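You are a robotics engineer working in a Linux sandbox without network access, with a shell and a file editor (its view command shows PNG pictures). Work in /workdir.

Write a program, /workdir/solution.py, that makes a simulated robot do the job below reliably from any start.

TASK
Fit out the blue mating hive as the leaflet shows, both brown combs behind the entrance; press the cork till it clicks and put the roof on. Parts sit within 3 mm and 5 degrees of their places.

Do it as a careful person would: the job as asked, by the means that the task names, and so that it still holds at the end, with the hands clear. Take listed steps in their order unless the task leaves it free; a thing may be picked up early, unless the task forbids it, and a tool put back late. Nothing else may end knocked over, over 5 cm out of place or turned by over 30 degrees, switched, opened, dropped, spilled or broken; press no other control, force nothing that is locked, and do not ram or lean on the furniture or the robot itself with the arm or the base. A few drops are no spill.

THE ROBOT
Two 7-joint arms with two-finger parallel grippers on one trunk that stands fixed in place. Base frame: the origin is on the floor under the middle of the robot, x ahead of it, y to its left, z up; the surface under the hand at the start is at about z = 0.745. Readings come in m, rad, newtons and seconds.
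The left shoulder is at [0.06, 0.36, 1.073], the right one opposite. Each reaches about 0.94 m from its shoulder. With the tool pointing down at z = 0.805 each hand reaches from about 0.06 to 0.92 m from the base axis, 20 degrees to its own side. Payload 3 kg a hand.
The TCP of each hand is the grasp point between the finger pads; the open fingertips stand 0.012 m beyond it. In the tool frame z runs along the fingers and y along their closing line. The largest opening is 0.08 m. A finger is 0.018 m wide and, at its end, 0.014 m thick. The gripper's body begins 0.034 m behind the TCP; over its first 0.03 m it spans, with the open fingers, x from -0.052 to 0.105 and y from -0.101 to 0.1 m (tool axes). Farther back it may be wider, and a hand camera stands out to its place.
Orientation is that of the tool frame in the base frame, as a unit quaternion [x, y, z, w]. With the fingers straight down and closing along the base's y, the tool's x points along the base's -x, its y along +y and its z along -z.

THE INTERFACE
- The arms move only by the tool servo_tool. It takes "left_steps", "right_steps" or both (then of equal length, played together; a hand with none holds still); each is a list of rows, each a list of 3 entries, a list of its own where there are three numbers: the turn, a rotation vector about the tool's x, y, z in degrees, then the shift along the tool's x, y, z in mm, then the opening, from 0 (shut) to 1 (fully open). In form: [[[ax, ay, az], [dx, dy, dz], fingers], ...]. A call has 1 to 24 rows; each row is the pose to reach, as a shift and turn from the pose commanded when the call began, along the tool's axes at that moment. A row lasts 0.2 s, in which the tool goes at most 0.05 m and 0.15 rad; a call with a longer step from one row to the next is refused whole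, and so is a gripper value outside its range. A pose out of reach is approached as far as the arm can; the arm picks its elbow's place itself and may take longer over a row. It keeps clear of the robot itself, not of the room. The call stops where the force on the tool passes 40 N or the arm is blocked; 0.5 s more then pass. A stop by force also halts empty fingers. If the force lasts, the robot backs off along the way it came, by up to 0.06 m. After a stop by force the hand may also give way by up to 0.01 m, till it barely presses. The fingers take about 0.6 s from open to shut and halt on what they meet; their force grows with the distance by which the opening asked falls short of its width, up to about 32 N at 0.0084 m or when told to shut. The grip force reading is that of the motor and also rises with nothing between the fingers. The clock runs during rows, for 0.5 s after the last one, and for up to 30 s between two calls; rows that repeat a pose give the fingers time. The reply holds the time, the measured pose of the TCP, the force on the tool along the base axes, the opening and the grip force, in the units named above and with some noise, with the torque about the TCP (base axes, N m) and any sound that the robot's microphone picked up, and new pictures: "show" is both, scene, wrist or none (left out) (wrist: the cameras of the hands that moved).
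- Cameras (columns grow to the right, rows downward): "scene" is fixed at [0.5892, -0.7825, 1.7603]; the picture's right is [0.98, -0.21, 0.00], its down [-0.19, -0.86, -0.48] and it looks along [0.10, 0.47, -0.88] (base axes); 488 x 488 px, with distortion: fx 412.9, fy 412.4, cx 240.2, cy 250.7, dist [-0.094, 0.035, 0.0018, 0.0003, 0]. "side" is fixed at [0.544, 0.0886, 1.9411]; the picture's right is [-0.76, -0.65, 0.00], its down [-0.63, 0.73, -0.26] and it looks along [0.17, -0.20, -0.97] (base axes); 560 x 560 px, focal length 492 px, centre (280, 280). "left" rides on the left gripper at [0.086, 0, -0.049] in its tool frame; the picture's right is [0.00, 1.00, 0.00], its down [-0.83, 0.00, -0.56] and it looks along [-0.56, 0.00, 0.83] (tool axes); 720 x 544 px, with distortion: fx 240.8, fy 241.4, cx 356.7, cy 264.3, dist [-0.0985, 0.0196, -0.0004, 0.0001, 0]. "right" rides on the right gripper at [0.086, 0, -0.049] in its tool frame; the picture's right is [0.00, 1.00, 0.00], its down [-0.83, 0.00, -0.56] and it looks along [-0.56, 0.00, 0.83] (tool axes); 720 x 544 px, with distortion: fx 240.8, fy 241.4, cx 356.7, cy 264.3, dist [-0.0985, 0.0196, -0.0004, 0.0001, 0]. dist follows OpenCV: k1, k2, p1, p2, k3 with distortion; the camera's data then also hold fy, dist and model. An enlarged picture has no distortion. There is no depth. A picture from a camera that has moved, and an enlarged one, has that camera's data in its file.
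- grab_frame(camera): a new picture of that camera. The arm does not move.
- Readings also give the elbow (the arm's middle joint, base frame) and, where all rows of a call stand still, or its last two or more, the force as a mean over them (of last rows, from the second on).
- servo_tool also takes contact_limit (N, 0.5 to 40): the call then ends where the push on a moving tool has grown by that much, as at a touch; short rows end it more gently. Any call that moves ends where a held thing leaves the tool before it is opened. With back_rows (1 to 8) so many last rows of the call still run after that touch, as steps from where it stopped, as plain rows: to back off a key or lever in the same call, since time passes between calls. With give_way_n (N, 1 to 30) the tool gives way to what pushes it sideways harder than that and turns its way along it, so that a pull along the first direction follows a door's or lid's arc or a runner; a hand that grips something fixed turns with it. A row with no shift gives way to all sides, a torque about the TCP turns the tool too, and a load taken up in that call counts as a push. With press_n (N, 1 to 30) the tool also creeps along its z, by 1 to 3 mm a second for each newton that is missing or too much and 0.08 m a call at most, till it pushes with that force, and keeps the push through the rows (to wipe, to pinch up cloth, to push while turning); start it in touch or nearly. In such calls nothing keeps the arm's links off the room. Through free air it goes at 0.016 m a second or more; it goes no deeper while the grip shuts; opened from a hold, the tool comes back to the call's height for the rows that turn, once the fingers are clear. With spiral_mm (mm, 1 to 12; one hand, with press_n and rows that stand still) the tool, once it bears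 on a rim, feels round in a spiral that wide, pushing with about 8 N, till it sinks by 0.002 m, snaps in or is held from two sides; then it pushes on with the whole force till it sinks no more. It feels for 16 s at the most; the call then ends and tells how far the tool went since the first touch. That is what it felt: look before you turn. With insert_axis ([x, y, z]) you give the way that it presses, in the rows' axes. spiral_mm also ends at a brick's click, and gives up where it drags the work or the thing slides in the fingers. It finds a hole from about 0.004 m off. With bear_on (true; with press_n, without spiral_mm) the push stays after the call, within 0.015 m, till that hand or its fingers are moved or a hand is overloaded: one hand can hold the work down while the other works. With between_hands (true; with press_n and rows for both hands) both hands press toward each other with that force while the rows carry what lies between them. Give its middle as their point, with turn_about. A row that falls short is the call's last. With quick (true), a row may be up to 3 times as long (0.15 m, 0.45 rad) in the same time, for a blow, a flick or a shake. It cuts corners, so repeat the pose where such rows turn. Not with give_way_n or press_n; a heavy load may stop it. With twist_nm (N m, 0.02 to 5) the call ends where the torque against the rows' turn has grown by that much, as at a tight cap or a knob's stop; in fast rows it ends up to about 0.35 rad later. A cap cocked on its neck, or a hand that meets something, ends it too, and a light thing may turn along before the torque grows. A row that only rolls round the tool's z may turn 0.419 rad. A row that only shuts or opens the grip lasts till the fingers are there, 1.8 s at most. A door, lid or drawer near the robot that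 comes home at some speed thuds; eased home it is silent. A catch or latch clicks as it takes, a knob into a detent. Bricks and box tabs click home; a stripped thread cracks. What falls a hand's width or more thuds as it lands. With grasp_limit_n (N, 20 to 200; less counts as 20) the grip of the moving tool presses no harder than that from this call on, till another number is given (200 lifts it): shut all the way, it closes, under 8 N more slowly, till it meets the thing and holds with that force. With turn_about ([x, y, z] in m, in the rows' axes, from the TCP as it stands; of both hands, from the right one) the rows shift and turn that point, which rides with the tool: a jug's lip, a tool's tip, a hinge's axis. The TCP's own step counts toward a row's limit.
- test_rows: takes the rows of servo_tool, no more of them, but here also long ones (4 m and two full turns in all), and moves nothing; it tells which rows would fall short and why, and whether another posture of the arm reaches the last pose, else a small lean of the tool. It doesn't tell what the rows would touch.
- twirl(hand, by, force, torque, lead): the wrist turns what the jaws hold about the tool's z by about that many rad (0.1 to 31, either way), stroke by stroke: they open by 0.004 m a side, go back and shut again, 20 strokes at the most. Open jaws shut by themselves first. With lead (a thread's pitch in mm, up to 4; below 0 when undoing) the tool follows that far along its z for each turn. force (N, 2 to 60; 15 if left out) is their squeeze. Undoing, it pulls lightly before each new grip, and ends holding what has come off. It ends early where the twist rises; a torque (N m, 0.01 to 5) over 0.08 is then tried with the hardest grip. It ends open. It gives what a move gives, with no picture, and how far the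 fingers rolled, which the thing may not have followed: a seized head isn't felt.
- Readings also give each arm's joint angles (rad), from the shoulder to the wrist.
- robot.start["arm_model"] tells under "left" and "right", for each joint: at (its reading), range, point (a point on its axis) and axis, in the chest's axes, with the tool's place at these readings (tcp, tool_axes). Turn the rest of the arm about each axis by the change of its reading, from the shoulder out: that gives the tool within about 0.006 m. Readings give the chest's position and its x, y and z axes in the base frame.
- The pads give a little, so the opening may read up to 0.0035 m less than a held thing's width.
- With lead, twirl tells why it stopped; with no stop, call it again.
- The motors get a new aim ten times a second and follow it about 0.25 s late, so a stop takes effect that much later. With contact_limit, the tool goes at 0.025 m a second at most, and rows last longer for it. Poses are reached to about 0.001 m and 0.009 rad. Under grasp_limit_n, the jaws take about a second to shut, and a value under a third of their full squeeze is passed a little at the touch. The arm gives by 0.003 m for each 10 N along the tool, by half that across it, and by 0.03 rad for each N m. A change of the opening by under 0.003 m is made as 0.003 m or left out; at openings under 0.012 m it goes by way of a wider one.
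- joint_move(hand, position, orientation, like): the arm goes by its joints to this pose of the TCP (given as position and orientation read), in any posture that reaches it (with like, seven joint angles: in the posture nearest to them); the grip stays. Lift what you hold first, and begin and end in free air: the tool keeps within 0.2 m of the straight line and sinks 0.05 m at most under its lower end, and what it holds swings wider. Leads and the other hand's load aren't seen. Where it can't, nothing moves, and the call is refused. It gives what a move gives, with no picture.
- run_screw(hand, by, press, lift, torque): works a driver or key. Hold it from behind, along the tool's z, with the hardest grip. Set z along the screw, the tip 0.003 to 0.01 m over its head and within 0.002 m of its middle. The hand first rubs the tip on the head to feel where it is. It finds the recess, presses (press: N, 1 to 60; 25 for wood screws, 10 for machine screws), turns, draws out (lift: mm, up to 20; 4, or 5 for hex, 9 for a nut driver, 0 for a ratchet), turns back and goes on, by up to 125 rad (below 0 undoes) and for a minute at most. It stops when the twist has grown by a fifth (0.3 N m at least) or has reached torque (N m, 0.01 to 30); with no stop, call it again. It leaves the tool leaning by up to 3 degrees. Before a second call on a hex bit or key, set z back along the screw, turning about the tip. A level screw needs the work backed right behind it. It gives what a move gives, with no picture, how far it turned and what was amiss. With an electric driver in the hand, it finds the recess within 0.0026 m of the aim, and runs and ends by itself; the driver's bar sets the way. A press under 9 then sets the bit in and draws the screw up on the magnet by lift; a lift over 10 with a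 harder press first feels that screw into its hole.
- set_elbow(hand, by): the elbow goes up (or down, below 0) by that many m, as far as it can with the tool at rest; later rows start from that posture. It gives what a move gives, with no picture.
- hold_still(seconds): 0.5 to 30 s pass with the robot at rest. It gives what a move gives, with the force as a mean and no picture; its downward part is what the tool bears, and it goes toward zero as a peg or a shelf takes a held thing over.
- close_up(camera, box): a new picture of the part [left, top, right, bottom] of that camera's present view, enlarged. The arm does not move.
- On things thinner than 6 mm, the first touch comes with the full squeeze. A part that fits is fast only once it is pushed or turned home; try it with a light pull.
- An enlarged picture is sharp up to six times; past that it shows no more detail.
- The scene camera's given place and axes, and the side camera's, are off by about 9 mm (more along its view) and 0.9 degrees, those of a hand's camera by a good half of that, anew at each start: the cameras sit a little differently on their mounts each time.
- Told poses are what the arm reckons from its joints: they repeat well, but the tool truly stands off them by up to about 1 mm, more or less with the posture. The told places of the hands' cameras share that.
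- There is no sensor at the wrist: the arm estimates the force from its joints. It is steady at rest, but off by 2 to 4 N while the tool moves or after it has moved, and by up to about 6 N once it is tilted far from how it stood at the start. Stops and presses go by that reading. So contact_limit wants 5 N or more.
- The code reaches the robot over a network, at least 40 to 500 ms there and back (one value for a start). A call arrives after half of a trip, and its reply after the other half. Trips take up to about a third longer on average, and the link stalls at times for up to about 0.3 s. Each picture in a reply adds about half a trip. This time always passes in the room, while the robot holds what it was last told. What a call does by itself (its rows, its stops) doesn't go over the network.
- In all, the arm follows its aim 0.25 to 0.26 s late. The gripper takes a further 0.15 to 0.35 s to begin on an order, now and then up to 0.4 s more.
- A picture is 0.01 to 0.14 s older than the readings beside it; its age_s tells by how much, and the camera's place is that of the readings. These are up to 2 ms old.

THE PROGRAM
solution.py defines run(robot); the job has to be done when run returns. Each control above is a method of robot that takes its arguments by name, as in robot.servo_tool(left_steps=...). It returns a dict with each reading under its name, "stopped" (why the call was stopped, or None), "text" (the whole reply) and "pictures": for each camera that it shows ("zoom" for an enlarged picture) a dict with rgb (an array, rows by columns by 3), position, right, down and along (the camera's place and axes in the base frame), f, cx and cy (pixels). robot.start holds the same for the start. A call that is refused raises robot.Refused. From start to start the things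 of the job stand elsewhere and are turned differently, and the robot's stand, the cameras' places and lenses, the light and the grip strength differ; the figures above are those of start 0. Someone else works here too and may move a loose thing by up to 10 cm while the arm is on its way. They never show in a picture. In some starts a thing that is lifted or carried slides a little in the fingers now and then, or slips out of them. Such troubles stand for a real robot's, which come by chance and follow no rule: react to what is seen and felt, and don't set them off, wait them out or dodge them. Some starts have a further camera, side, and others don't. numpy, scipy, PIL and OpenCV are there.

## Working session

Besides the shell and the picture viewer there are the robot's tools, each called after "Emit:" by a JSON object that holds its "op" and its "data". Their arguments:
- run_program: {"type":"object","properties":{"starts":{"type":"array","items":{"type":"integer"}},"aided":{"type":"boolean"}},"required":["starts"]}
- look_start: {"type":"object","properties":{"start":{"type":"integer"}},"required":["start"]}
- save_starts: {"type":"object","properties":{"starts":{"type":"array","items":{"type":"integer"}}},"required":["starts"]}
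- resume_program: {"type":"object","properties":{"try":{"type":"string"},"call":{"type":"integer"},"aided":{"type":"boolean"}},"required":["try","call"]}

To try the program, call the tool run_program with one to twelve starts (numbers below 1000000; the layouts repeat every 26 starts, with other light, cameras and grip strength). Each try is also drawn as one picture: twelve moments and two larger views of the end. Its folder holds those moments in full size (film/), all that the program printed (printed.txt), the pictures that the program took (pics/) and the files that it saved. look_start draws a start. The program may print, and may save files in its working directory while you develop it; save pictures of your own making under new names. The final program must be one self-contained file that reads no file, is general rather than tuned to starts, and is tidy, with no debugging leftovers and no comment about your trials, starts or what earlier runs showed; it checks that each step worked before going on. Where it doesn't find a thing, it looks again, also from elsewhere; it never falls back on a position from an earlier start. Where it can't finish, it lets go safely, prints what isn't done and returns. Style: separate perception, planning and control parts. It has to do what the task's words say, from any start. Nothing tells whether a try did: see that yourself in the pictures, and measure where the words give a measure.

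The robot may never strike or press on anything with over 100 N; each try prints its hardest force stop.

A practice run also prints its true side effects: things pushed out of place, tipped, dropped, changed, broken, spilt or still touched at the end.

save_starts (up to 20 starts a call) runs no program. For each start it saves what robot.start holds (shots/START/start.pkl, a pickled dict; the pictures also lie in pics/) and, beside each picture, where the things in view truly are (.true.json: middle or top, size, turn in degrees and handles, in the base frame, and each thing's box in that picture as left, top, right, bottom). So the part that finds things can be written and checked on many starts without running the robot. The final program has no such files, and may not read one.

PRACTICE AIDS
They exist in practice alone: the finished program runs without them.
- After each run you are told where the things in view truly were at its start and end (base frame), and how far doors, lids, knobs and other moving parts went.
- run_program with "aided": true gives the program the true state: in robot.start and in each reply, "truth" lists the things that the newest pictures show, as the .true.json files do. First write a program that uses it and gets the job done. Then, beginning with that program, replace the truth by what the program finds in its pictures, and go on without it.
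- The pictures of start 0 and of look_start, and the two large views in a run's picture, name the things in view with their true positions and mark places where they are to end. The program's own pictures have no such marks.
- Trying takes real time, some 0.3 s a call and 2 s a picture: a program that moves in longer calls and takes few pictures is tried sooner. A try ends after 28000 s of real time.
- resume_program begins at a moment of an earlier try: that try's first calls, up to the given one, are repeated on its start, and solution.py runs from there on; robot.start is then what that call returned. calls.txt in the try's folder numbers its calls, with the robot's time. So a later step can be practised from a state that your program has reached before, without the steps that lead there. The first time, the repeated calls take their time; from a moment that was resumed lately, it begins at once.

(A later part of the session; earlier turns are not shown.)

```bash
cd /workdir && wc -l src/* && cat src/b_models.py
```

```text
   235 src/a_geometry.py
   256 src/b_models.py
   285 src/c_fitting.py
   268 src/d_finding.py
   265 src/e_world.py
   133 src/f_kinematics.py
   172 src/g1_room.py
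   203 src/g2_grasps.py
   148 src/g3_pushes.py
   225 src/g4_tight.py
   135 src/h_arm.py
   197 src/i_mover.py
   194 src/j_skills.py
   181 src/k_job.py
  2897 total
# ======================================================================================
# Models: the things of the job and the gripper (millimetres, origin at the bottom's middle)
# ======================================================================================

TABLE = 0.745
BOARD = 12 * MM
ROUND = 24          # turns about its axis that stand for a round thing's


@dataclass
class Colour:
    """A hue, and the saturations and brightnesses from which a pixel begins to count and counts fully."""
    hue: float
    spread: float
    saturation: tuple
    brightness: tuple = (8, 20)
    stands_out: bool = True     # from the wood around it


COLOURS = {
    "blue": Colour(205, 28, (0.10, 0.22)),
    "red": Colour(6, 11, (0.55, 0.72)),
    "purple": Colour(280, 28, (0.30, 0.45)),
    "green": Colour(118, 38, (0.30, 0.45)),
    "yellow": Colour(47, 9, (0.58, 0.70)),
    "orange": Colour(27, 11, (0.62, 0.96), (30, 55)),
    "white": Colour(0, 400, (0.52, 0.20), (50, 90), False),
    "brown": Colour(25, 16, (0.15, 0.35), (175, 140), False),
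}

DELICATE = ("wax",)

SLOTS_X = (-95, -63, -31, 1, 33)
EXCLUDER_X, FEEDER_X, ENTRANCE_X = 52, 85, -47
RACK_X, RACK_Y = (-63, -20, 23, 66, 109), 65


def hive_solid():
    pieces = [box((-119, 119), (-59.7, 59.7), (0, 8), "blue"),
              box((ENTRANCE_X - 40, ENTRANCE_X + 40), (-85, -59.7), (1.5, 7.7), "blue")]
    gaps = [(x - 9.7, x + 9.7) for x in SLOTS_X] + [(EXCLUDER_X - 2.7, EXCLUDER_X + 2.7)]
    ends = [-111.5, *itertools.chain(*gaps), 111.5]
    for side in (-1, 1):
        pieces += [box((-119, 119), (side * 48, side * 59.7), (0, 81.7), "blue"),
                   box((-119, 119), (side * 55, side * 59.7), (0, 100), "blue"),
                   box((side * 111.5, side * 119), (-59.7, 59.7), (0, 94.5), "blue"),
                   box((side * 114.4, side * 119), (-59.7, 59.7), (0, 100), "blue"),
                   box((ENTRANCE_X + side * 21, ENTRANCE_X + side * 25.8), (-68, -59.7), (7.7, 39.2), "steel"),
                   box((ENTRANCE_X + side * 15, ENTRANCE_X + side * 21), (-68, -64.7), (7.7, 39.2), "steel")]
        pieces += [box((EXCLUDER_X + way * 2.7, EXCLUDER_X + way * 6.3), (side * 42, side * 48), (8, 85.2), "wood")
                   for way in (-1, 1)]
        for start, end in zip(ends[::2], ends[1::2]):
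            tops = (start + 2 * (start > ends[0]), end - 2 * (end < ends[-1]))
            profile = [*itertools.product((start, end), (81.7, 90.4)), *((x, 94.5) for x in tops)]
            pieces.append(prism(profile, (side * 48, side * 55), "wood"))
    return Solid(pieces)


def feeder_solid():
    pieces = [box((-22, 22), (-43.6, 43.6), (0, 4), "orange")]
    for side in (-1, 1):
        pieces += [box((side * 22, side * 25), (-46.4, 46.4), (0, 83.6), "orange"),
                   box((-22, 22), (side * 43.6, side * 46.4), (0, 83.6), "orange")]
    return Solid(pieces)


def frame_solid(colour, comb_half):
    pieces = [box((-9, 9), (-53.5, 53.5), (66, 78), colour), box((-6, 6), (-44, 44), (0, 4), colour),
              box((-comb_half, comb_half), (-39.5, 39.5), (4, 66), colour)]
    return Solid(pieces + [box((-6, 6), (side * 39.5, side * 44), (0, 66), colour) for side in (-1, 1)])


def cover_solid():
    holes = [turned([(radius, 5), (radius, 6.02)], "hole", (x, 0)) for x, radius in ((ENTRANCE_X, 6.1), (FEEDER_X, 11))]
    return Solid([box((-113, 113), (-53.5, 53.5), (0, 6), "amber"),
                  bevelled((-10, 45), (-7, 7), (5.9, 20), 2, "handle"), *holes])


def frame_board_solid():
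    pieces = [box((-140, 140), (-135, 135), (0, 12), "wood"),
              box((-115.5, -49.5), (-122.5, -92.5), (12, 27), "wood"),
              box((-103.5, -61.5), (-110, -105), (26, 27.02), "hole"),
              box((-132, -34), (-64.5, -25.5), (12, 46), "wood"),
              turned([(6.1, 45), (6.1, 46.02)], "hole", (-54.5, -45)),
              box((-130, -102), (RACK_Y - 55, RACK_Y + 55), (12, 35), "wood")]
    for side in (-1, 1):
        rail = (RACK_Y + side * 48, RACK_Y + side * 58)
        pieces += [box((-84, 131), rail, (74, 86), "wood"),
                   box((-84, 131), (RACK_Y + side * 55, RACK_Y + side * 58), (86, 90), "wood"),
                   box((-84, -74), rail, (12, 74), "wood"), box((121, 131), rail, (12, 74), "wood")]
    return Solid(pieces)


@functools.lru_cache(maxsize=None)
def finger_solid(opening_mm):
    pieces = []
    for side in (-1, 1):
        def across(*ys):
            return [side * (opening_mm / 2 + y) for y in ys]
        pieces += [prism([(x * half, z) for half, z in ((9.3, -7.5), (9.3, 9), (6.5, 11.8)) for x in (-1, 1)],
                         across(0, 15.3), "robot"),
                   Piece([(x * half, y, z) for half, ys, z in ((9.5, (1, 16), -7), (11, (12, 27), -23))
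                          for x in (-1, 1) for y in across(*ys)], "robot"),
                   box((-11, 11), across(10, 27), (-36, -23), "robot")]
    return Solid(pieces)


PALM = Solid([
    Piece([(x * half, y, z) for half, z in ((21, -34), (31, -65), (31, -112)) for x in (-1, 1) for y in (-102, 102)],
          "robot"),
    box((-53, -20), (-14, 14), (-84, -46), "robot"),
    Piece([(x, y, z) for x, z in ((76, -51), (112, -51), (112, -85), (30, -105), (30, -85)) for y in (-15, 15)],
          "lens"),
    box((-25, 25), (-105, 95), (-160, -112), "robot"),
    turned([(48, -112), (55, -260)], "robot", sides=12)])


def gripper_solid(opening):
    pieces = [piece for piece in PALM.pieces if piece.material == "robot"]
    return Solid([*finger_solid(round(opening / MM)).pieces, *pieces])


@dataclass
class Site:
    """A place where the pads can hold a thing: its middle, the closing line, the width and a cost."""
    point: tuple
    closing: np.ndarray
    width: float
    cost: float = 0.0
    play: float = 9.0       # how much wider the jaws come
    step: float = 15.0      # degrees between the sides from which they may come


@dataclass(eq=False)
class Kind:
    solid: Solid
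    colour: str = None      # by which it can be found in any pose
    spins: int = 1          # equal turns about z that leave it, and its sites, as they were
    sites: list = ()
    rests: tuple = (EZ,)    # its own directions that may point up when it is set down
    flats: tuple = (EZ,)    # those that point up where it shows level faces to find it by
    on_table: bool = False  # always stands upright on the bare table
    lid: bool = False       # hides its seat from the camera
    flips: bool = False     # is the same upside down
    squeeze: float = 200    # the hardest grip that it may be given, in N

    @property
    def least_support(self):
        """How well pictures have to bear it out; the plain outline of a lid is easily met by chance."""
        return 0.62 if self.lid else 0.38


def frame_kind(colour, comb_half):
    sites = [Site((0, 0, 72), EX, 18), Site((0, 25, 72), EX, 18, 1.5), Site((0, 46, 72), EX, 18, 2.5),
             Site((4, 54, 72), EZ, 12, 3), Site((-4, 54, 72), EZ, 12, 3)]
    return Kind(frame_solid(colour, comb_half), colour, 2, sites, rests=(unit((0, 66, 9.5)),), flats=(EX,))


BROWN_COMB, YELLOW_FRAME = frame_kind("brown", 8.5), frame_kind("yellow", 1)

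KINDS = {
    "hive": Kind(hive_solid(), on_table=True, rests=(), sites=[
        site for side in (-1, 1) for site in (*(Site((x, side * 53.85, 91), EY, 11.7) for x in (-79, -15, 17)),
                                              Site((side * 115.25, 0, 89), EX, 7.5, 1),
                                              Site((0, side * 57.35, 99), EY, 4.7, 2))]),
    "frame board": Kind(frame_board_solid(), on_table=True),
    "roof board": Kind(Solid([box((-135, 135), (-145, 145), (0, 12), "wood")]), spins=2, on_table=True),
    "feeder": Kind(feeder_solid(), "orange", 2, [
        Site((23.5, 0, 77), EX, 3), Site((0, 45, 77), EY, 3, 1),
        *(Site((0, y, z), EX, 50, 1) for y in (0, 32) for z in (12, 42, 74))], rests=(EZ, EY)),
    "fondant": Kind(Solid([rounded((-17.7, 17.7), (-39, 39), (0, 66), 5, "white")]), "white", 2, [
        Site((0, 0, 58), EX, 36), Site((0, 29, 33), EX, 36, 1), Site((7, 0, 33), EZ, 66, 1),
        *(Site((0, y, 54), EX, 36, 1) for y in (-29, 29))], rests=(EZ, EY), flips=True, squeeze=20),
    "excluder": Kind(Solid([box((-2, 2), (-47, 47), (0, 84), "green")]), "green", 2, [
        Site((0, 0, 76), EX, 4), *(Site((0, 40, z), EX, 4, 2) for z in (42, 76))], rests=(), flats=(), flips=True),
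    "brown comb 1": BROWN_COMB, "brown comb 2": BROWN_COMB,
    "yellow frame 1": YELLOW_FRAME, "yellow frame 2": YELLOW_FRAME, "yellow frame 3": YELLOW_FRAME,
    "gate": Kind(Solid([box((-20, 20), (-2, 2), (0, 52), "red"), bevelled((-8, 8), (-19, -1.9), (36, 52), 2, "red")]),
                 "red", 1, [Site((0, -12.5, 45), EX, 16), Site((0, 0, 8), EY, 4, 1), Site((0, -8.5, 44), EY, 21, 1),
                            *(Site((0, 0, z), EX, 40, 0.5) for z in (12, 28, 42)),
                            *(Site((x, 0, 18), EY, 4, 1) for x in (-13, 13)),
                            *(Site((x, 0, 26), EZ, 52, 1.5) for x in (-13, 13))],
                 rests=(-EY, EY, rot(EX, -65 * DEG) @ EZ), flats=()),
    "inner cover": Kind(cover_solid(), sites=[Site((1, 0, 14), EY, 14), Site((18, 0, 14), EY, 14, 1)], lid=True),
    "cell holder": Kind(Solid([turned([(2, 0), (4.3, 5), (5, 12), (5, 22)], "wax"), turned([(5, 22), (5, 30)], "cup"),
                               turned([(11.8, 30), (11.8, 33)], "purple"),
                               turned([(6.7, 33), (6.7, 46), (5.7, 47)], "purple")]), "purple", ROUND,
                        [Site((0, 0, 43.5), EX, 13.4, step=90), Site((0, 0, 41), EX, 13.4, 0.3, step=7.5),
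                         Site((0, 0, 41), EX, 13.4, 2.3, 4.6, 7.5), Site((0, 0, 31.5), EX, 23.6, 3)],
                        rests=(rot(EY, 74 * DEG) @ EZ,), flats=()),
    "cork": Kind(Solid([turned([(8.7, 0), (10.2, 5), (10.2, 11)], "cork"),
                        turned([(14.9, 11), (14.9, 24.5), (13.4, 26)], "cork")]), None, ROUND,
                 [Site((0, 0, 19), EX, 29.8), Site((0, 0, 5), EX, 20.4, 2)], rests=(EZ, EX), flats=(EZ, -EZ)),
    "roof": Kind(Solid([box((-127.2, 127.2), (-68, 68), (0, 43), "grey"), box((-128, 128), (-69, 69), (43, 44), "tin"),
                        bevelled((-45, 45), (-8, 8), (43.9, 63), 3, "handle")]), None, 2,
                 [Site((0, 0, 53), EY, 16), Site((18, 0, 53), EY, 16, 1.5)], lid=True),
}


@dataclass(eq=False)
class Place:
    """Where a part goes: what it goes into (None for the open table) and its pose there."""
    base: str
    seat: np.ndarray
    entry: float = 0.0      # how far above its seat the part meets the narrowest spot
    drop: float = 2 * MM    # how far it may slide into its seat by itself
    roomy: bool = False     # the seat's walls don't centre the part
    wide: tuple = (0, 0, 0)  # how far it keeps to the side, in the base's axes, on its way down to that spot


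def place(base, position_mm, entry_mm, drop_mm, turn=None):
    return Place(base, pose(turn, np.multiply(position_mm, MM)), entry_mm * MM, drop_mm * MM)


# The leaflet's steps.
LEAFLET = {
    "feeder": place("hive", (FEEDER_X, 0, 8), 86.5, 4),
    "fondant": replace(place("feeder", (0, 0, 4), 80, 45), roomy=True),
    "excluder": place("hive", (EXCLUDER_X, 0, 8), 77.2, 18),
    "brown comb 1": place("hive", (SLOTS_X[1], 0, 16), 18, 19),
    "brown comb 2": place("hive", (SLOTS_X[2], 0, 16), 18, 19),
    "yellow frame 1": place("hive", (SLOTS_X[0], 0, 16), 18, 19),
    "yellow frame 2": place("hive", (SLOTS_X[3], 0, 16), 18, 19),
    "yellow frame 3": place("hive", (SLOTS_X[4], 0, 16), 18, 19),
    "gate": replace(place("hive", (ENTRANCE_X, -62, 8), 31.2, 16), wide=-2.5 * MM * EY),
    "inner cover": place("hive", (0, 0, 94.5), 5.5, 2),
    "cell holder": place("inner cover", (ENTRANCE_X, 0, -24), 30, 10),
    "cork": place("inner cover", (FEEDER_X, 0, -5), 11, 2),
    "roof": place("hive", (0, 0, 85), 15, 2),
}

# The stands on the frame board: the parts are looked for there first, and can be put there to take a new grip.
RACK = [place("frame board", (x, RACK_Y, 20), 70, 4) for x in RACK_X]
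STANDS = {
    KINDS["excluder"]: [place("frame board", (-116, RACK_Y, 12), 23, 4)],
    BROWN_COMB: RACK,
    YELLOW_FRAME: RACK,
    KINDS["gate"]: [place("frame board", (-82.5, -107.5, 12), 15, 8, rot(EZ, turn)) for turn in (0, np.pi)],
    KINDS["cell holder"]: [place("frame board", (-54.5, -45, 16), 30, 10)],
    KINDS["cork"]: [place("frame board", (-111, -45, 35), 11, 4)],
}


def body_of(name, at):
    return Body(name, KINDS[name].solid, at)


def twins_of(name, at):
    """All poses in which the thing looks and works as it does at this one."""
    count = KINDS[name].spins
    if count == ROUND:
        level = np.cross(at[:3, 2], EZ) if np.sin(tilt_of(at)) > 0.2 else np.cross(EY, at[:3, 2])
        at = pose(np.column_stack([unit(level), np.cross(at[:3, 2], unit(level)), at[:3, 2]]), at[:3, 3])
    overturned = pose(rot(EX, np.pi), EZ * KINDS[name].solid.high[2])
    return np.array([at @ pose(rot(EZ, 2 * np.pi * k / count)) @ flip
                     for flip in (np.eye(4), overturned)[:1 + KINDS[name].flips] for k in range(count)])
```

```bash
cd /workdir && cat src/g2_grasps.py
```

```text
# ======================================================================================
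# Planning, part 3: grasps, and which one takes a part to its place
# ======================================================================================

MOST_LEAN = 56 * DEG
CARRY_LEVEL = CLEAR_LEVEL + 0.08
STANDOFF = 30 * MM      # the last stretch to a grasp runs along the fingers
REGRASP_COST = 6.0


@dataclass(eq=False)
class Grasp:
    hold: np.ndarray        # the tool's pose in the thing's frame
    width: float
    opening: float
    cost: float = 0.0
    standoff: float = STANDOFF
    slack: float = 4 * MM   # how far the width of the shut jaws may be off
    squeeze: float = 200


@functools.lru_cache(maxsize=None)
def swept_points(width, opening):
    """Points in the space that the gripper passes through on its way in and while it shuts."""
    profile = [(x * half, z) for half, z in ((9.3, -50), (9.3, 9), (6.5, 11.8)) for x in (-1, 1)]
    lanes = Solid(prism(profile, (side * (width / 2 + 1), side * (opening / 2 + 15.3)), "robot") for side in (-1, 1))
    return np.vstack([lanes.skin(3.5 * MM), finger_solid(round(opening)).skin(6 * MM), PALM.skin(12 * MM)])


@functools.lru_cache(maxsize=None)
def grasps_of(kind):
    """All ways to take the thing at its sites, from every side and at three depths, that it leaves room for."""
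    grasps = []
    for site in kind.sites:
        across, opening, tried = np.roll(site.closing, 1), max(site.width + site.play, 13), []
        for angle, flip, (depth, cost) in itertools.product(np.arange(0, 360, site.step) * DEG, (1, -1),
                                                            ((8, 0.7), (5, 0.3), (1, 0.0))):
            closing, approach = flip * site.closing, rot(site.closing, angle) @ across
            hold = pose(np.column_stack([np.cross(closing, approach), closing, approach]),
                        (site.point - depth * approach) * MM)
            tried.append(Grasp(hold, site.width * MM, opening * MM, site.cost + cost))
        swept = apply_all(np.array([grasp.hold for grasp in tried]), swept_points(site.width, opening))
        grasps += itertools.compress(tried, kind.solid.gaps(swept, 1 * MM).min(1) > 0.4 * MM)
    return grasps


class Berth:
    """How the gripper fits round a thing at one pose, for each twin of that pose (rows) and each grasp (columns).

    It may let go up to drop above the pose, and from just above there its camera should see the target.
    """

    def __init__(self, name, at, grasps, relief, drop, target):
        self.twins, self.relief = twins_of(name, at), relief
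        self.tools = self.twins[:, None] @ np.array([grasp.hold for grasp in grasps])
        self.cost, self.rise = np.full(self.tools.shape[:2], np.inf), np.zeros(self.tools.shape[:2])
        openings = np.array([grasp.opening for grasp in grasps])
        for opening in np.unique(openings):
            chosen = (lean_of(self.tools) < MOST_LEAN) & (openings == opening)
            self.rise[chosen] = np.maximum(relief.gripper_rise(self.tools[chosen], opening, 1), 0)
            chosen &= self.rise <= drop
            self.tools[chosen, 2, 3] += self.rise[chosen]
            low = self.tools[chosen]
            barred = np.maximum(*(relief.gripper_rise(low @ shift(z=-back), opening, 1)
                                  for back in (STANDOFF / 2, STANDOFF))) > 0
            tight = relief.gripper_rise(low, opening, 3) > 0
            eyes = apply_all(low, CAMERA_ON_TOOL[None, :3, 3])[:, 0] + EZ * max(target[2] - at[2, 3], 0.02)
            self.cost[chosen] = np.where(barred, np.inf, 1.2 * tight + 2.5 * relief.hides(eyes, target))
        self.cost += self.rise / (8 * MM) + [grasp.cost / 2 for grasp in grasps]

    def rating(self, chain):
        cost = self.cost + chain.strain(self.tools)
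        chosen = np.isfinite(cost)
        if chosen.any():
            low, high = self.tools[chosen], self.tools[chosen]
            high[:, 2, 3] = CARRY_LEVEL
            able = chain.reaches(np.concatenate([low, high]), self.relief).reshape(2, -1).all(0)
            cost[chosen] += np.where(able, 0, np.inf)
        best = cost.argmin(0)
        return Rating(cost.min(0), self.twins[best])


@dataclass
class Rating:
    """For one arm and each grasp of a thing at a pose: what it costs, and the twin of that pose to use."""
    cost: np.ndarray
    twin: np.ndarray


@dataclass
class Leg:
    """One carry of a part: by which arm and grasp, from which pose and to which place."""
    cost: float
    arm: object
    grasp: Grasp
    start: np.ndarray
    where: Place


class Planner:
    """Finds how to bring one part to its place: in one carry, or by putting it down for a new grip."""

    def __init__(self, world, arms, name, final):
        self.world, self.arms, self.name, self.final = world, arms, name, final
        self.kind, self.relief = KINDS[name], Relief(world.without(name, *world.riders(name)))
        self.grasps = grasps_of(self.kind)
        for rider in world.riders(name):
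            solid, into = KINDS[rider].solid, inverse(world[rider].pose) @ world[name].pose
            self.grasps = [grasp for grasp in self.grasps if solid.gaps(apply(
                into @ grasp.hold, swept_points(grasp.width / MM, grasp.opening / MM)), 1 * MM).min() > 0.4 * MM]

    def taking(self, at):
        body = body_of(self.name, at)
        return Berth(self.name, at, self.grasps, self.relief, 0, np.r_[body.middle[:2], body.corners[:, 2].max()])

    def putting(self, where, grasps):
        goal = self.world.goal(where)
        bottom = goal[:3, 3] if where.base else body_of(self.name, goal).middle
        return Berth(self.name, goal, grasps, self.relief, where.drop, bottom + EZ * (where.entry + 6 * MM))

    def costs(self, berth):
        """The cost of each grasp (columns) for each arm (rows)."""
        return np.array([berth.rating(arm.chain).cost for arm in self.arms])

    def endings(self):
        return self.costs(self.putting(self.final, self.grasps))

    def onward(self, at):
        """The cost of bringing the part from this pose to its place in one carry."""
        return (self.costs(self.taking(at)) + self.endings).min()

    def stopovers(self):
        """Places to put the part down, with a cost: its empty stands, and roomy spots for each way to turn it."""
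        world = self.world
        taken = [body.middle for body in world.without(self.name)]
        for stand in world.stands(self.name):
            if min(norm(body_of(self.name, world.goal(stand)).middle - middle) for middle in taken) > 20 * MM:
                yield stand, REGRASP_COST
        for up, yaw in itertools.product(self.kind.rests, np.arange(0, 360, 45) * DEG):
            for at, cost in level_poses(world, self.relief, self.arms, self.kind.solid, rot(EZ, yaw) @ align(up, EZ)):
                yield Place(None, at, drop=13 * MM), REGRASP_COST + cost / 2

    def takings(self):
        """Each stopover, with what it costs each arm to take the part from there by each grasp."""
        return [(where, self.costs(self.taking(self.world.goal(where))) + cost) for where, cost in self.stopovers()]

    def detours(self):
        """Like endings, but the part may be put down once on its way."""
        direct = [(where, (taking + self.endings).min()) for where, taking in self.takings]
        return np.min([self.endings, *(self.costs(self.putting(where, self.grasps)) + cost
                                       for where, cost in direct if np.isfinite(cost))], axis=0)

    @property
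    def routes(self):
        """Each stopover, with the cost of going on from there to the part's place; the cheapest first."""
        return sorted(((where, (taking + self.detours).min()) for where, taking in self.takings), key=lambda x: x[1])

    def best_leg(self, grasps, holds):
        """The best first carry, given for each arm a Rating of how it can come to hold the part by these grasps."""
        def leg_to(where):
            berth, legs = self.putting(where, grasps), []
            base = self.world[where.base].pose if where.base else np.eye(4)
            for arm, hold in holds.items():
                putting = berth.rating(arm.chain)
                k = int((hold.cost + putting.cost).argmin())
                legs.append(Leg(hold.cost[k] + putting.cost[k], arm, grasps[k], hold.twin[k],
                                replace(where, seat=inverse(base) @ putting.twin[k])))
            return min(legs, key=lambda leg: leg.cost)

        best = leg_to(self.final)
        for where, onward in self.routes if best.cost > REGRASP_COST + 5 else ():
            if onward < best.cost:
                leg = leg_to(where)
                best = min(best, replace(leg, cost=leg.cost + onward), key=lambda leg: leg.cost)
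        return best if np.isfinite(best.cost) else None

    def from_table(self, failed):
        """Grasps that are like one that failed cost more."""
        if not self.grasps:
            return None
        berth = self.taking(self.world[self.name].pose)
        berth.cost += [sum(1.5 * (angle_between(grasp.hold, other.hold) < 20 * DEG) + (grasp is other)
                           for other in failed) for grasp in self.grasps]
        holds = {arm: berth.rating(arm.chain) for arm in self.arms}
        able = np.isfinite([hold.cost for hold in holds.values()]).any(0)
        if not able.any():
            return None
        holds = {arm: Rating(hold.cost[able], hold.twin[able]) for arm, hold in holds.items()}
        return self.best_leg(list(itertools.compress(self.grasps, able)), holds)

    def lifting(self):
        """The easiest way to take the part up, as a leg with no place to go to; or None."""
        berth = self.taking(self.world[self.name].pose)
        legs = [Leg(hold.cost.min(), arm, self.grasps[hold.cost.argmin()], hold.twin[hold.cost.argmin()], None)
                for arm in self.arms for hold in [berth.rating(arm.chain)]]
        return min((leg for leg in legs if np.isfinite(leg.cost)), key=lambda leg: leg.cost, default=None)

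    def from_hand(self, arm):
        grasp = replace(arm.grasp, hold=inverse(arm.held.pose))
        return self.best_leg([grasp], {arm: Rating(np.zeros(1), arm.load.pose[None])})
```

```bash
cd /workdir && cat src/g4_tight.py
```

```text
# ======================================================================================
# Planning, part 5: drawing a part out of a tight spot by a rough grasp, and setting it down
# ======================================================================================

DRAW = 60 * MM      # this far the part is drawn back along the fingers before it is lifted
SURE_DRAW = 4.0     # a rough grasp that costs more is the last resort


def rough_grasps(body, turn):
    """Grasps with the tool turned like this, by which the jaws would shut on two opposite spots of a thing."""
    solid, into = body.solid, inverse(turn) @ body.pose
    skin = apply(into, solid.skin(solid.radius / 20))
    sturdy = Solid(piece for piece in solid.pieces if piece.material not in DELICATE)
    delicate = sturdy.gaps(solid.skin(solid.radius / 20), 1 * MM) > 0.5 * MM
    tips = np.vstack([apply(into, solid.skin(solid.radius / 4))[:, ::2] + (0, depth * MM) for depth in (0, 5)])
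    tips = np.unique(np.round(tips / (2 * MM)), axis=0) * 2 * MM
    aside, behind = np.abs(skin[:, 0] - tips[:, :1]), tips[:, 1:] - skin[:, 2]
    lane = (aside < 9.5 * MM) & (behind > -1 * MM)
    pad = (aside < 6.5 * MM) & (behind > 2.5 * MM) & (behind < 18 * MM)
    for k in np.flatnonzero(pad.any(1)):
        low, high = skin[lane[k], 1].min(), skin[lane[k], 1].max()
        touched = [pad[k] & (np.abs(skin[:, 1] - end) < 1.2 * MM) for end in (low, high)]
        if touched[0].any() and touched[1].any() and 2 * MM < high - low < 60 * MM:
            spots = [skin[side] for side in touched]
            skew = norm((spots[0].mean(0) - spots[1].mean(0))[::2]) / (high - low)
            if skew < 0.5:
                hold = inverse(into) @ shift(tips[k, 0], (low + high) / 2, tips[k, 1] - 11.8 * MM)
                shallow = ramp(tips[k, 1] - max(spot[:, 2].min() for spot in spots), 9 * MM, 3 * MM)
                gently = delicate[touched[0] | touched[1]].any()
                yield Grasp(hold, high - low, high - low + 7 * MM, 4 * skew + 2 * shallow + 5 * gently, DRAW, 1.0,
                            20 if gently else 200)


@functools.lru_cache(maxsize=None)
def slabs_of(*pieces):
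    """Boxes that hold these pieces and all behind them: the low and the high corner across, and the front."""
    slabs = []
    for piece in pieces:
        skin, extent = Solid([piece]).skin(2 * MM), -np.inf
        for front in np.arange(piece.points[:, 2].max(), piece.points[:, 2].min() + 0.1 * MM, -4 * MM):
            part = skin[skin[:, 2] > front - 4.1 * MM, :2]
            if np.ptp(part, axis=0).sum() > extent + 3 * MM:
                slabs.append([None, None, front])
                extent = np.ptp(part, axis=0).sum()
            slabs[-1][:2] = part.min(0), part.max(0)
    return slabs


class Shaft:
    """How deep the gripper, turned one way, can come in along its fingers, at each place across them."""
    CELL, HALF = np.array([1, 2]) * MM, np.array([230, 130])
    ACROSS = (np.stack(np.indices(2 * HALF), -1) - HALF) * CELL

    def __init__(self, turn, obstacles):
        self.into, fingers = inverse(turn), finger_solid(0).pieces
        depths = ((TABLE - turn[2, 3] - self.ACROSS @ turn[2, :2]) / turn[2, 2]).astype(np.float32)
        local = apply(self.into, obstacles)
        np.minimum.at(depths, self.cells(local), local[:, 2].astype(np.float32))
        self.palm, *self.fingers = (functools.reduce(np.minimum, (self.sunk(depths, *slab) for slab in slabs_of(*part)))
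                                    for part in (PALM.pieces, fingers[:3], fingers[3:]))

    def cells(self, local):
        cells = np.clip(np.rint(local[..., :2] / self.CELL).astype(int) + self.HALF, 0, 2 * self.HALF - 1)
        return cells[..., 0], cells[..., 1]

    def sunk(self, depths, low, high, front):
        low, high = np.floor(low / self.CELL).astype(int), np.ceil(high / self.CELL).astype(int)
        return np.roll(cv2.erode(depths, np.ones(high - low + 1), anchor=(0, 0)), -low, (0, 1)) - front

    def free(self, points, opening, margin=0.0):
        """Whether the TCP can come to these points, also if it is off by the margin."""
        result = True
        for aside in {-margin, margin}:
            local = apply(self.into, points) + (aside, 0, 0.5 * MM + margin / 2)
            spread = np.multiply.outer(opening / 2, EY)
            for depths, offset in ((self.palm, 0), (self.fingers[0], -spread), (self.fingers[1], spread)):
                result = result & (depths[self.cells(local + offset)] > local[..., 2])
        return result


class Nook:
    """The surroundings of a thing that is hard to get at, and the ways in which the nearest tool may be turned."""

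    def __init__(self, world, arms, name, failed):
        self.body = body = world[name]
        others = world.without(name, *world.riders(name))
        self.relief, self.arm = Relief(others), min(arms, key=lambda arm: arm.chain.span(body.middle))
        self.others = [other for other in others if norm(other.middle - body.middle) < other.solid.radius + 0.25]
        skins = np.vstack([np.empty((0, 3)), *(apply(other.pose, other.solid.skin(3 * MM)) for other in self.others)])
        self.obstacles = skins[(np.linalg.norm(skins - body.middle, axis=1) < 0.25) & (skins[:, 2] > TABLE + 4 * MM)]
        turns = np.array([tool_pose(body.middle, heading) @ pose(rot(EY, lean))
                          for heading in headings_of(world) for lean in np.arange(-42, 43, 6) * DEG])
        self.turns = [(turn, strain + 2 * sum(angle_between(turn, body.pose @ old.hold) < 20 * DEG for old in failed))
                      for turn, strain in zip(turns, self.arm.chain.strain(turns)) if strain < np.inf]

    def can_come(self, tool, opening, *onward):
        """Whether the arm can come down behind this pose, and reach it and the further ones."""
        back = tool @ shift(z=-DRAW)
        return (self.relief.gripper_rise(back[None], opening, 1)[0] <= 0
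                and self.arm.chain.reaches(np.array([at_least(back, CARRY_LEVEL), tool, *onward]), self.relief).all())

    def can_draw(self, grasp):
        """Whether the thing has room to come out along the fingers, and to be lifted from there."""
        body = self.body
        tools = np.array([body.pose @ grasp.hold @ shift(z=-back) for back in np.linspace(0, DRAW, 5)])
        load = apply(inverse(grasp.hold), body.solid.skin(body.solid.radius / 8))
        return (self.relief.rise(tools[-1:], load, 2)[0] <= 0 and self.can_come(tools[0], grasp.opening)
                and least_gap(apply_all(tools[1:], load), self.others) > -2 * MM)


def plan_drawing_out(world, arms, name, failed):
    """The best rough grasp of a thing, as a leg with no place to go to; or None."""
    nook, body, legs = Nook(world, arms, name, failed), world[name], []
    for turn, strain in nook.turns:
        grasps = list(rough_grasps(body, turn))
        if grasps:
            shaft, points = Shaft(turn, nook.obstacles), apply(body.pose, [grasp.hold[:3, 3] for grasp in grasps])
            widths, openings = np.array([(grasp.width, grasp.opening) for grasp in grasps]).T
            free = shaft.free(points, widths) & shaft.free(points, openings)
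            costs = strain + 2 * ~shaft.free(points, openings, 2 * MM)
            legs += [Leg(grasps[k].cost + costs[k], nook.arm, grasps[k], body.pose, None) for k in np.flatnonzero(free)]
    return next((leg for leg in sorted(legs, key=lambda leg: leg.cost) if nook.can_draw(leg.grasp)), None)


@dataclass
class Shove:
    """A push with the side of a fingertip, or of both: the tool's pose behind the thing, and its way from there."""
    cost: float
    arm: object
    tool: np.ndarray
    opening: float
    way: np.ndarray


def shoves_along(nook, turn, ways, costs):
    """The best few pushes of a thing along these ways with the tool turned like this."""
    body, radius, step = nook.body, nook.body.solid.radius, 2 * MM
    skin = apply(body.pose, body.solid.skin(2 * MM))
    shaft, touching = Shaft(turn, nook.obstacles), Shaft(turn, skin)
    which, aside, height, finger = (grid.ravel() for grid in np.meshgrid(
        np.arange(len(ways)), np.linspace(-0.75, 0.75, 19), np.array([2, 6, 10]) * MM, (-1, 0, 1)))
    ahead, left, lengths = unit(ways)[which], np.cross(EZ, unit(ways))[which], np.linalg.norm(ways, axis=1)[which]
    closing, openings = turn[:3, 1], WIDEST * np.abs(finger)
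    costs = (costs[which] + 4 * np.abs(aside) + height / (6 * MM) + 0.5 * np.abs(finger)
             + 3 * np.abs((ahead @ closing) * (left @ closing)))
    tips = np.r_[body.middle[:2], skin[:, 2].min() + 9 * MM * norm(turn[:2, 2])] + height[:, None] * EZ
    lanes = (tips + radius * aside[:, None] * left - 11.8 * MM * turn[:3, 2]
             - (WIDEST / 2 + 7.5 * MM) * finger[:, None] * closing)

    def free(depths, chosen, along, margin):
        points = lanes[chosen, None] + along[..., None] * ahead[chosen, None]
        return depths.free(points, openings[chosen, None], margin)
    chosen = np.flatnonzero(free(shaft, slice(None), np.zeros(1), 0)[:, 0])
    run_up = np.arange(-radius - 30 * MM, 0, step)
    first = (~free(touching, chosen, run_up, 1.5 * MM)).argmax(1) - 2
    chosen, starts = chosen[first >= 0], run_up[first[first >= 0]]
    along = starts[:, None] + np.linspace(0, 1, 22) * (lengths[chosen, None] + 2 * step)
    costs = costs[chosen] + np.where(free(shaft, chosen, along, 0).all(1), 0, np.inf)
    costs += 1.5 * ~free(shaft, chosen, along, 2.5 * MM).all(1)
    for k in np.argsort(costs)[:min(np.isfinite(costs).sum(), 3)]:
        start, end = lanes[chosen[k]] + along[k, [0, -1], None] * ahead[chosen[k]]
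        yield Shove(costs[k], nook.arm, pose(turn[:3, :3], start), openings[chosen[k]], end - start)


def plan_shove(world, arms, name, failed):
    """The best push of a thing into more room, or None."""
    nook, best = Nook(world, arms, name, failed), None
    ways, costs = ways_out(world, nook.arm, name, (0.02, 0.045, 0.08))
    for turn, strain in sorted(nook.turns, key=lambda option: option[1]):
        hopeful = costs + strain < (best.cost if best else np.inf)
        for shove in shoves_along(nook, turn, ways[hopeful], costs[hopeful] + strain) if hopeful.any() else ():
            if (not best or shove.cost < best.cost) and nook.can_come(
                    shove.tool, shove.opening, moved(shove.tool, shove.way)):
                best = shove
    return best


def plan_clearing(world, arms, name, failed):
    """A neighbour without which a thing could be drawn or pushed out, and a leg that lifts it; or None."""
    def way_to(other):
        return norm(world[other].middle - world[name].middle)
    loose = [other for other in world.bodies if other in LEAFLET and other != name and world.root(other) != "hive"
             and KINDS[other].rests and not KINDS[other].lid and way_to(other) < 0.16]
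    for other in sorted(loose, key=way_to)[:3]:
        trial, lift = world.copy(), Planner(world, arms, other, LEAFLET[other]).lifting()
        trial.take(other)
        leg = lift and plan_drawing_out(trial, arms, name, failed)
        if lift and ((leg and leg.cost <= SURE_DRAW) or plan_shove(trial, arms, name, failed)):
            return other, lift
    return None


def tippings(kind, load, tool):
    """Turns of a part in the hand: for each one, how the part would come to rest if it were let go like that."""
    yield np.eye(4), np.eye(4)
    for up in kind.rests:
        whole = pose(align(load.pose[:3, :3] @ up, EZ))
        turns = np.array([between(np.eye(4), whole, share) for share in np.linspace(0, 1, 19)])
        turns = turns[np.flatnonzero(np.r_[True, lean_of(turns[1:] @ tool) < 36 * DEG])[-1]:]
        heights = -apply_all(turns, load.corners - load.middle)[..., 2].min(1)
        if angle_between(turns[0], np.eye(4)) > 20 * DEG and (np.diff(heights) < 0).all():
            yield turns[0], whole


def plan_setting_down(planner, arm):
    """The tool's pose that sets the part in the hand down where, and tipped as, it can best be taken on from."""
    load, options, rated = arm.load, [], []
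    for k, (tip, rest) in enumerate(tippings(planner.kind, load, arm.tool)):
        for turn in (pose(rot(EZ, yaw)) for yaw in np.arange(0, 360, 30) * DEG):
            for at, cost in level_poses(planner.world, planner.relief, [arm], load.solid, (turn @ rest @ load.pose)[:3, :3]):
                landed = load.at(at)
                let_go = pose((turn @ tip @ load.pose)[:3, :3], landed.middle) @ shift(*-load.solid.centre)
                tool = set_down(load.solid, let_go, landed.corners[:, 2].min() + 1.5 * MM) @ inverse(arm.held.pose)
                rise = max(float(planner.relief.gripper_rise(tool[None], arm.grasp.opening, 1)[0]), 0)
                cost += min(arm.chain.strain(tool[None])[0], 9) + rise / (2 * MM) + 2 * (k > 0)
                options.append((cost, at, moved(tool, EZ * rise)))
    for cost, at, tool in sorted(options, key=lambda option: option[0]):
        if arm.chain.reaches(np.array([tool, at_least(tool, CARRY_LEVEL)]), planner.relief).all():
            taking = planner.costs(planner.taking(at))
            if (taking + planner.endings).min() < REGRASP_COST:
                return tool
            rated.append((cost + min((taking + planner.detours).min(), 30), tool))
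    if not rated:
        raise Setback(f"there is no room to set the {load.name} down")
    return min(rated, key=lambda option: option[0])[1]
```

```bash
cd /workdir && cat src/k_job.py
```

```text
# ======================================================================================
# The job: the leaflet's steps, each one checked
# ======================================================================================

MOST_TRIES = 16
MOST_NUDGES = 4


class Job:
    def __init__(self, robot):
        self.world = World()
        self.mover = Mover(robot, self.world)
        self.scout = Scout(self.mover)
        self.hands = Hands(self.scout)
        self.done = []
        self.failed = []        # grasps that came to nothing
        self.fumbles = 0        # setbacks with the present grip
        self.nudges = 0

    @property
    def loaded_arm(self):
        return next((arm for arm in self.mover.arms if arm.held), None)

    def refresh(self, name):
        """Find again whatever may have moved, and the part that is needed next."""
        world = self.world
        if name not in world.bodies and not self.loaded_arm:
            world.unsure.add(name)
        for other in SURVEY_ORDER:
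            if other in world.unsure:
                self.scout.find(other)

    def make_room(self):
        """Slide the hive to where the arms can do the rest of the job better; tells whether there is such a place."""
        leg = plan_hive_move(self.world, self.mover.arms, self.failed)
        if leg:
            self.failed.append(leg.grasp)
            self.hands.slide("hive", leg)
        return leg is not None

    def dig_out(self, name):
        """Draw, drag or push a part out of a tight spot, or lift away what hems it in; tells whether there is a way to."""
        world, arms = self.world, self.mover.arms
        leg = plan_drawing_out(world, arms, name, self.failed)
        doubtful = leg is None or leg.cost > SURE_DRAW
        if doubtful and KINDS[name].solid.radius > 45 * MM and self.hands.drag(name):
            return True
        if doubtful and (shove := plan_shove(world, arms, name, self.failed)):
            self.failed.append(Grasp(inverse(world[name].pose) @ shove.tool, 0, 0))
            self.hands.shove(name, shove)
        elif doubtful and (clearing := plan_clearing(world, arms, name, self.failed)):
            self.hands.pick(*clearing)
            self.hands.put_aside(clearing[1].arm)
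        elif leg:
            self.failed.append(leg.grasp)
            self.hands.draw_out(name, leg)
        else:
            return False
        return True

    def unblock(self, name, planner):
        """Move a part that no grasp can take to its place, or else the hive."""
        world = self.world
        loose = name not in world.bases and not KINDS[name].lid and np.isfinite(planner.endings.min())
        far = way_into_reach(self.mover.arms, world[name])[1].any()
        if (loose and self.dig_out(name)) or (far and self.hands.drag(name)):
            return
        if world.near_its_place(name):
            self.hands.press(name)
            world.unsure.add(name)
        elif not (self.make_room() or self.hands.drag(name)):
            world.unsure.add(name)
            raise Setback("no hand can get at it")

    def carry(self, name):
        """Bring a part one leg nearer to its place."""
        planner, arm = Planner(self.world, self.mover.arms, name, LEAFLET[name]), self.loaded_arm
        if arm and (arm.held.name != name or (self.fumbles >= 2 and KINDS[name].rests)):
            return self.hands.put_aside(arm)
        leg = planner.from_hand(arm) if arm else planner.from_table(self.failed)
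        if leg is None:
            return self.hands.put_aside(arm) if arm else self.unblock(name, planner)
        if not arm:
            if KINDS[name].lid:
                self.scout.measure(leg.arm, "hive")
            self.failed.append(leg.grasp)
            self.fumbles = 0
            self.hands.pick(name, leg)
        self.hands.deliver(leg)
        self.failed.clear()
        if leg.where.base:
            self.scout.check_seat(leg.arm, name, leg.where)
        else:
            self.world.unsure.add(name)

    def recover(self):
        """After a setback: note a part that was lost, and draw the hands up."""
        for arm in self.mover.arms:
            if arm.held and not arm.holding:
                self.world.put(arm.held.name, set_down(arm.held.solid, arm.load.pose, TABLE + BOARD))
                self.world.unsure.add(arm.held.name)
                arm.held = None
            self.fumbles += arm.held is not None
            self.mover.rise(arm)

    def is_seated(self, name):
        return self.world.bases.get(name) == LEAFLET[name].base and name not in self.world.unsure

    def is_done(self, name):
        if not self.is_seated(name):
            return False
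        if LEAFLET[name].roomy:
            return self.nudges >= MOST_NUDGES or plan_centring(self.world, name) is None
        return name != "cork" or any(arm.clicked for arm in self.mover.arms)

    def bring_home(self, name):
        """Centre a seated part that has play, or press it in."""
        if LEAFLET[name].roomy:
            self.nudges += 1
            self.hands.centre(name)
        else:
            self.hands.press(name)

    def step(self, name):
        """Tells whether the part came to sit in its place."""
        if name in self.world.bodies and name not in self.world.bases and tilt_of(self.world[name].pose) > 15 * DEG:
            self.world.unsure.add(name)
        for arm in self.mover.arms:
            arm.clicked = False
        for _ in range(MOST_TRIES):
            try:
                self.refresh(name)
                if not self.is_seated(name):
                    self.carry(name)
                elif not self.is_done(name):
                    self.bring_home(name)
            except Setback as setback:
                print(f"{name}: {setback}")
                self.recover()
            if self.is_done(name):
                return True
        return False

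    def prepare(self):
        """See to it that the hive stands well."""
        for _ in range(MOST_TRIES):
            try:
                self.refresh("hive")
                self.make_room()
                return
            except Setback as setback:
                print(f"hive: {setback}")
                self.recover()

    def run(self):
        self.scout.survey()
        self.prepare()
        for name in LEAFLET:
            if not self.step(name):
                break
            self.done.append(name)

    def finish(self):
        for arm in self.mover.arms:
            try:
                if arm.held:
                    self.hands.put_aside(arm)
                self.mover.park(arm)
            except Setback as setback:
                print(setback)
        missing = [name for name in LEAFLET if name not in self.done]
        print("Not done: " + ", ".join(missing) if missing else "The hive is fitted out.")


def run(robot):
    job = Job(robot)
    try:
        job.run()
    except Setback as setback:
        print(f"Stopped: {setback}")
    job.finish()
```

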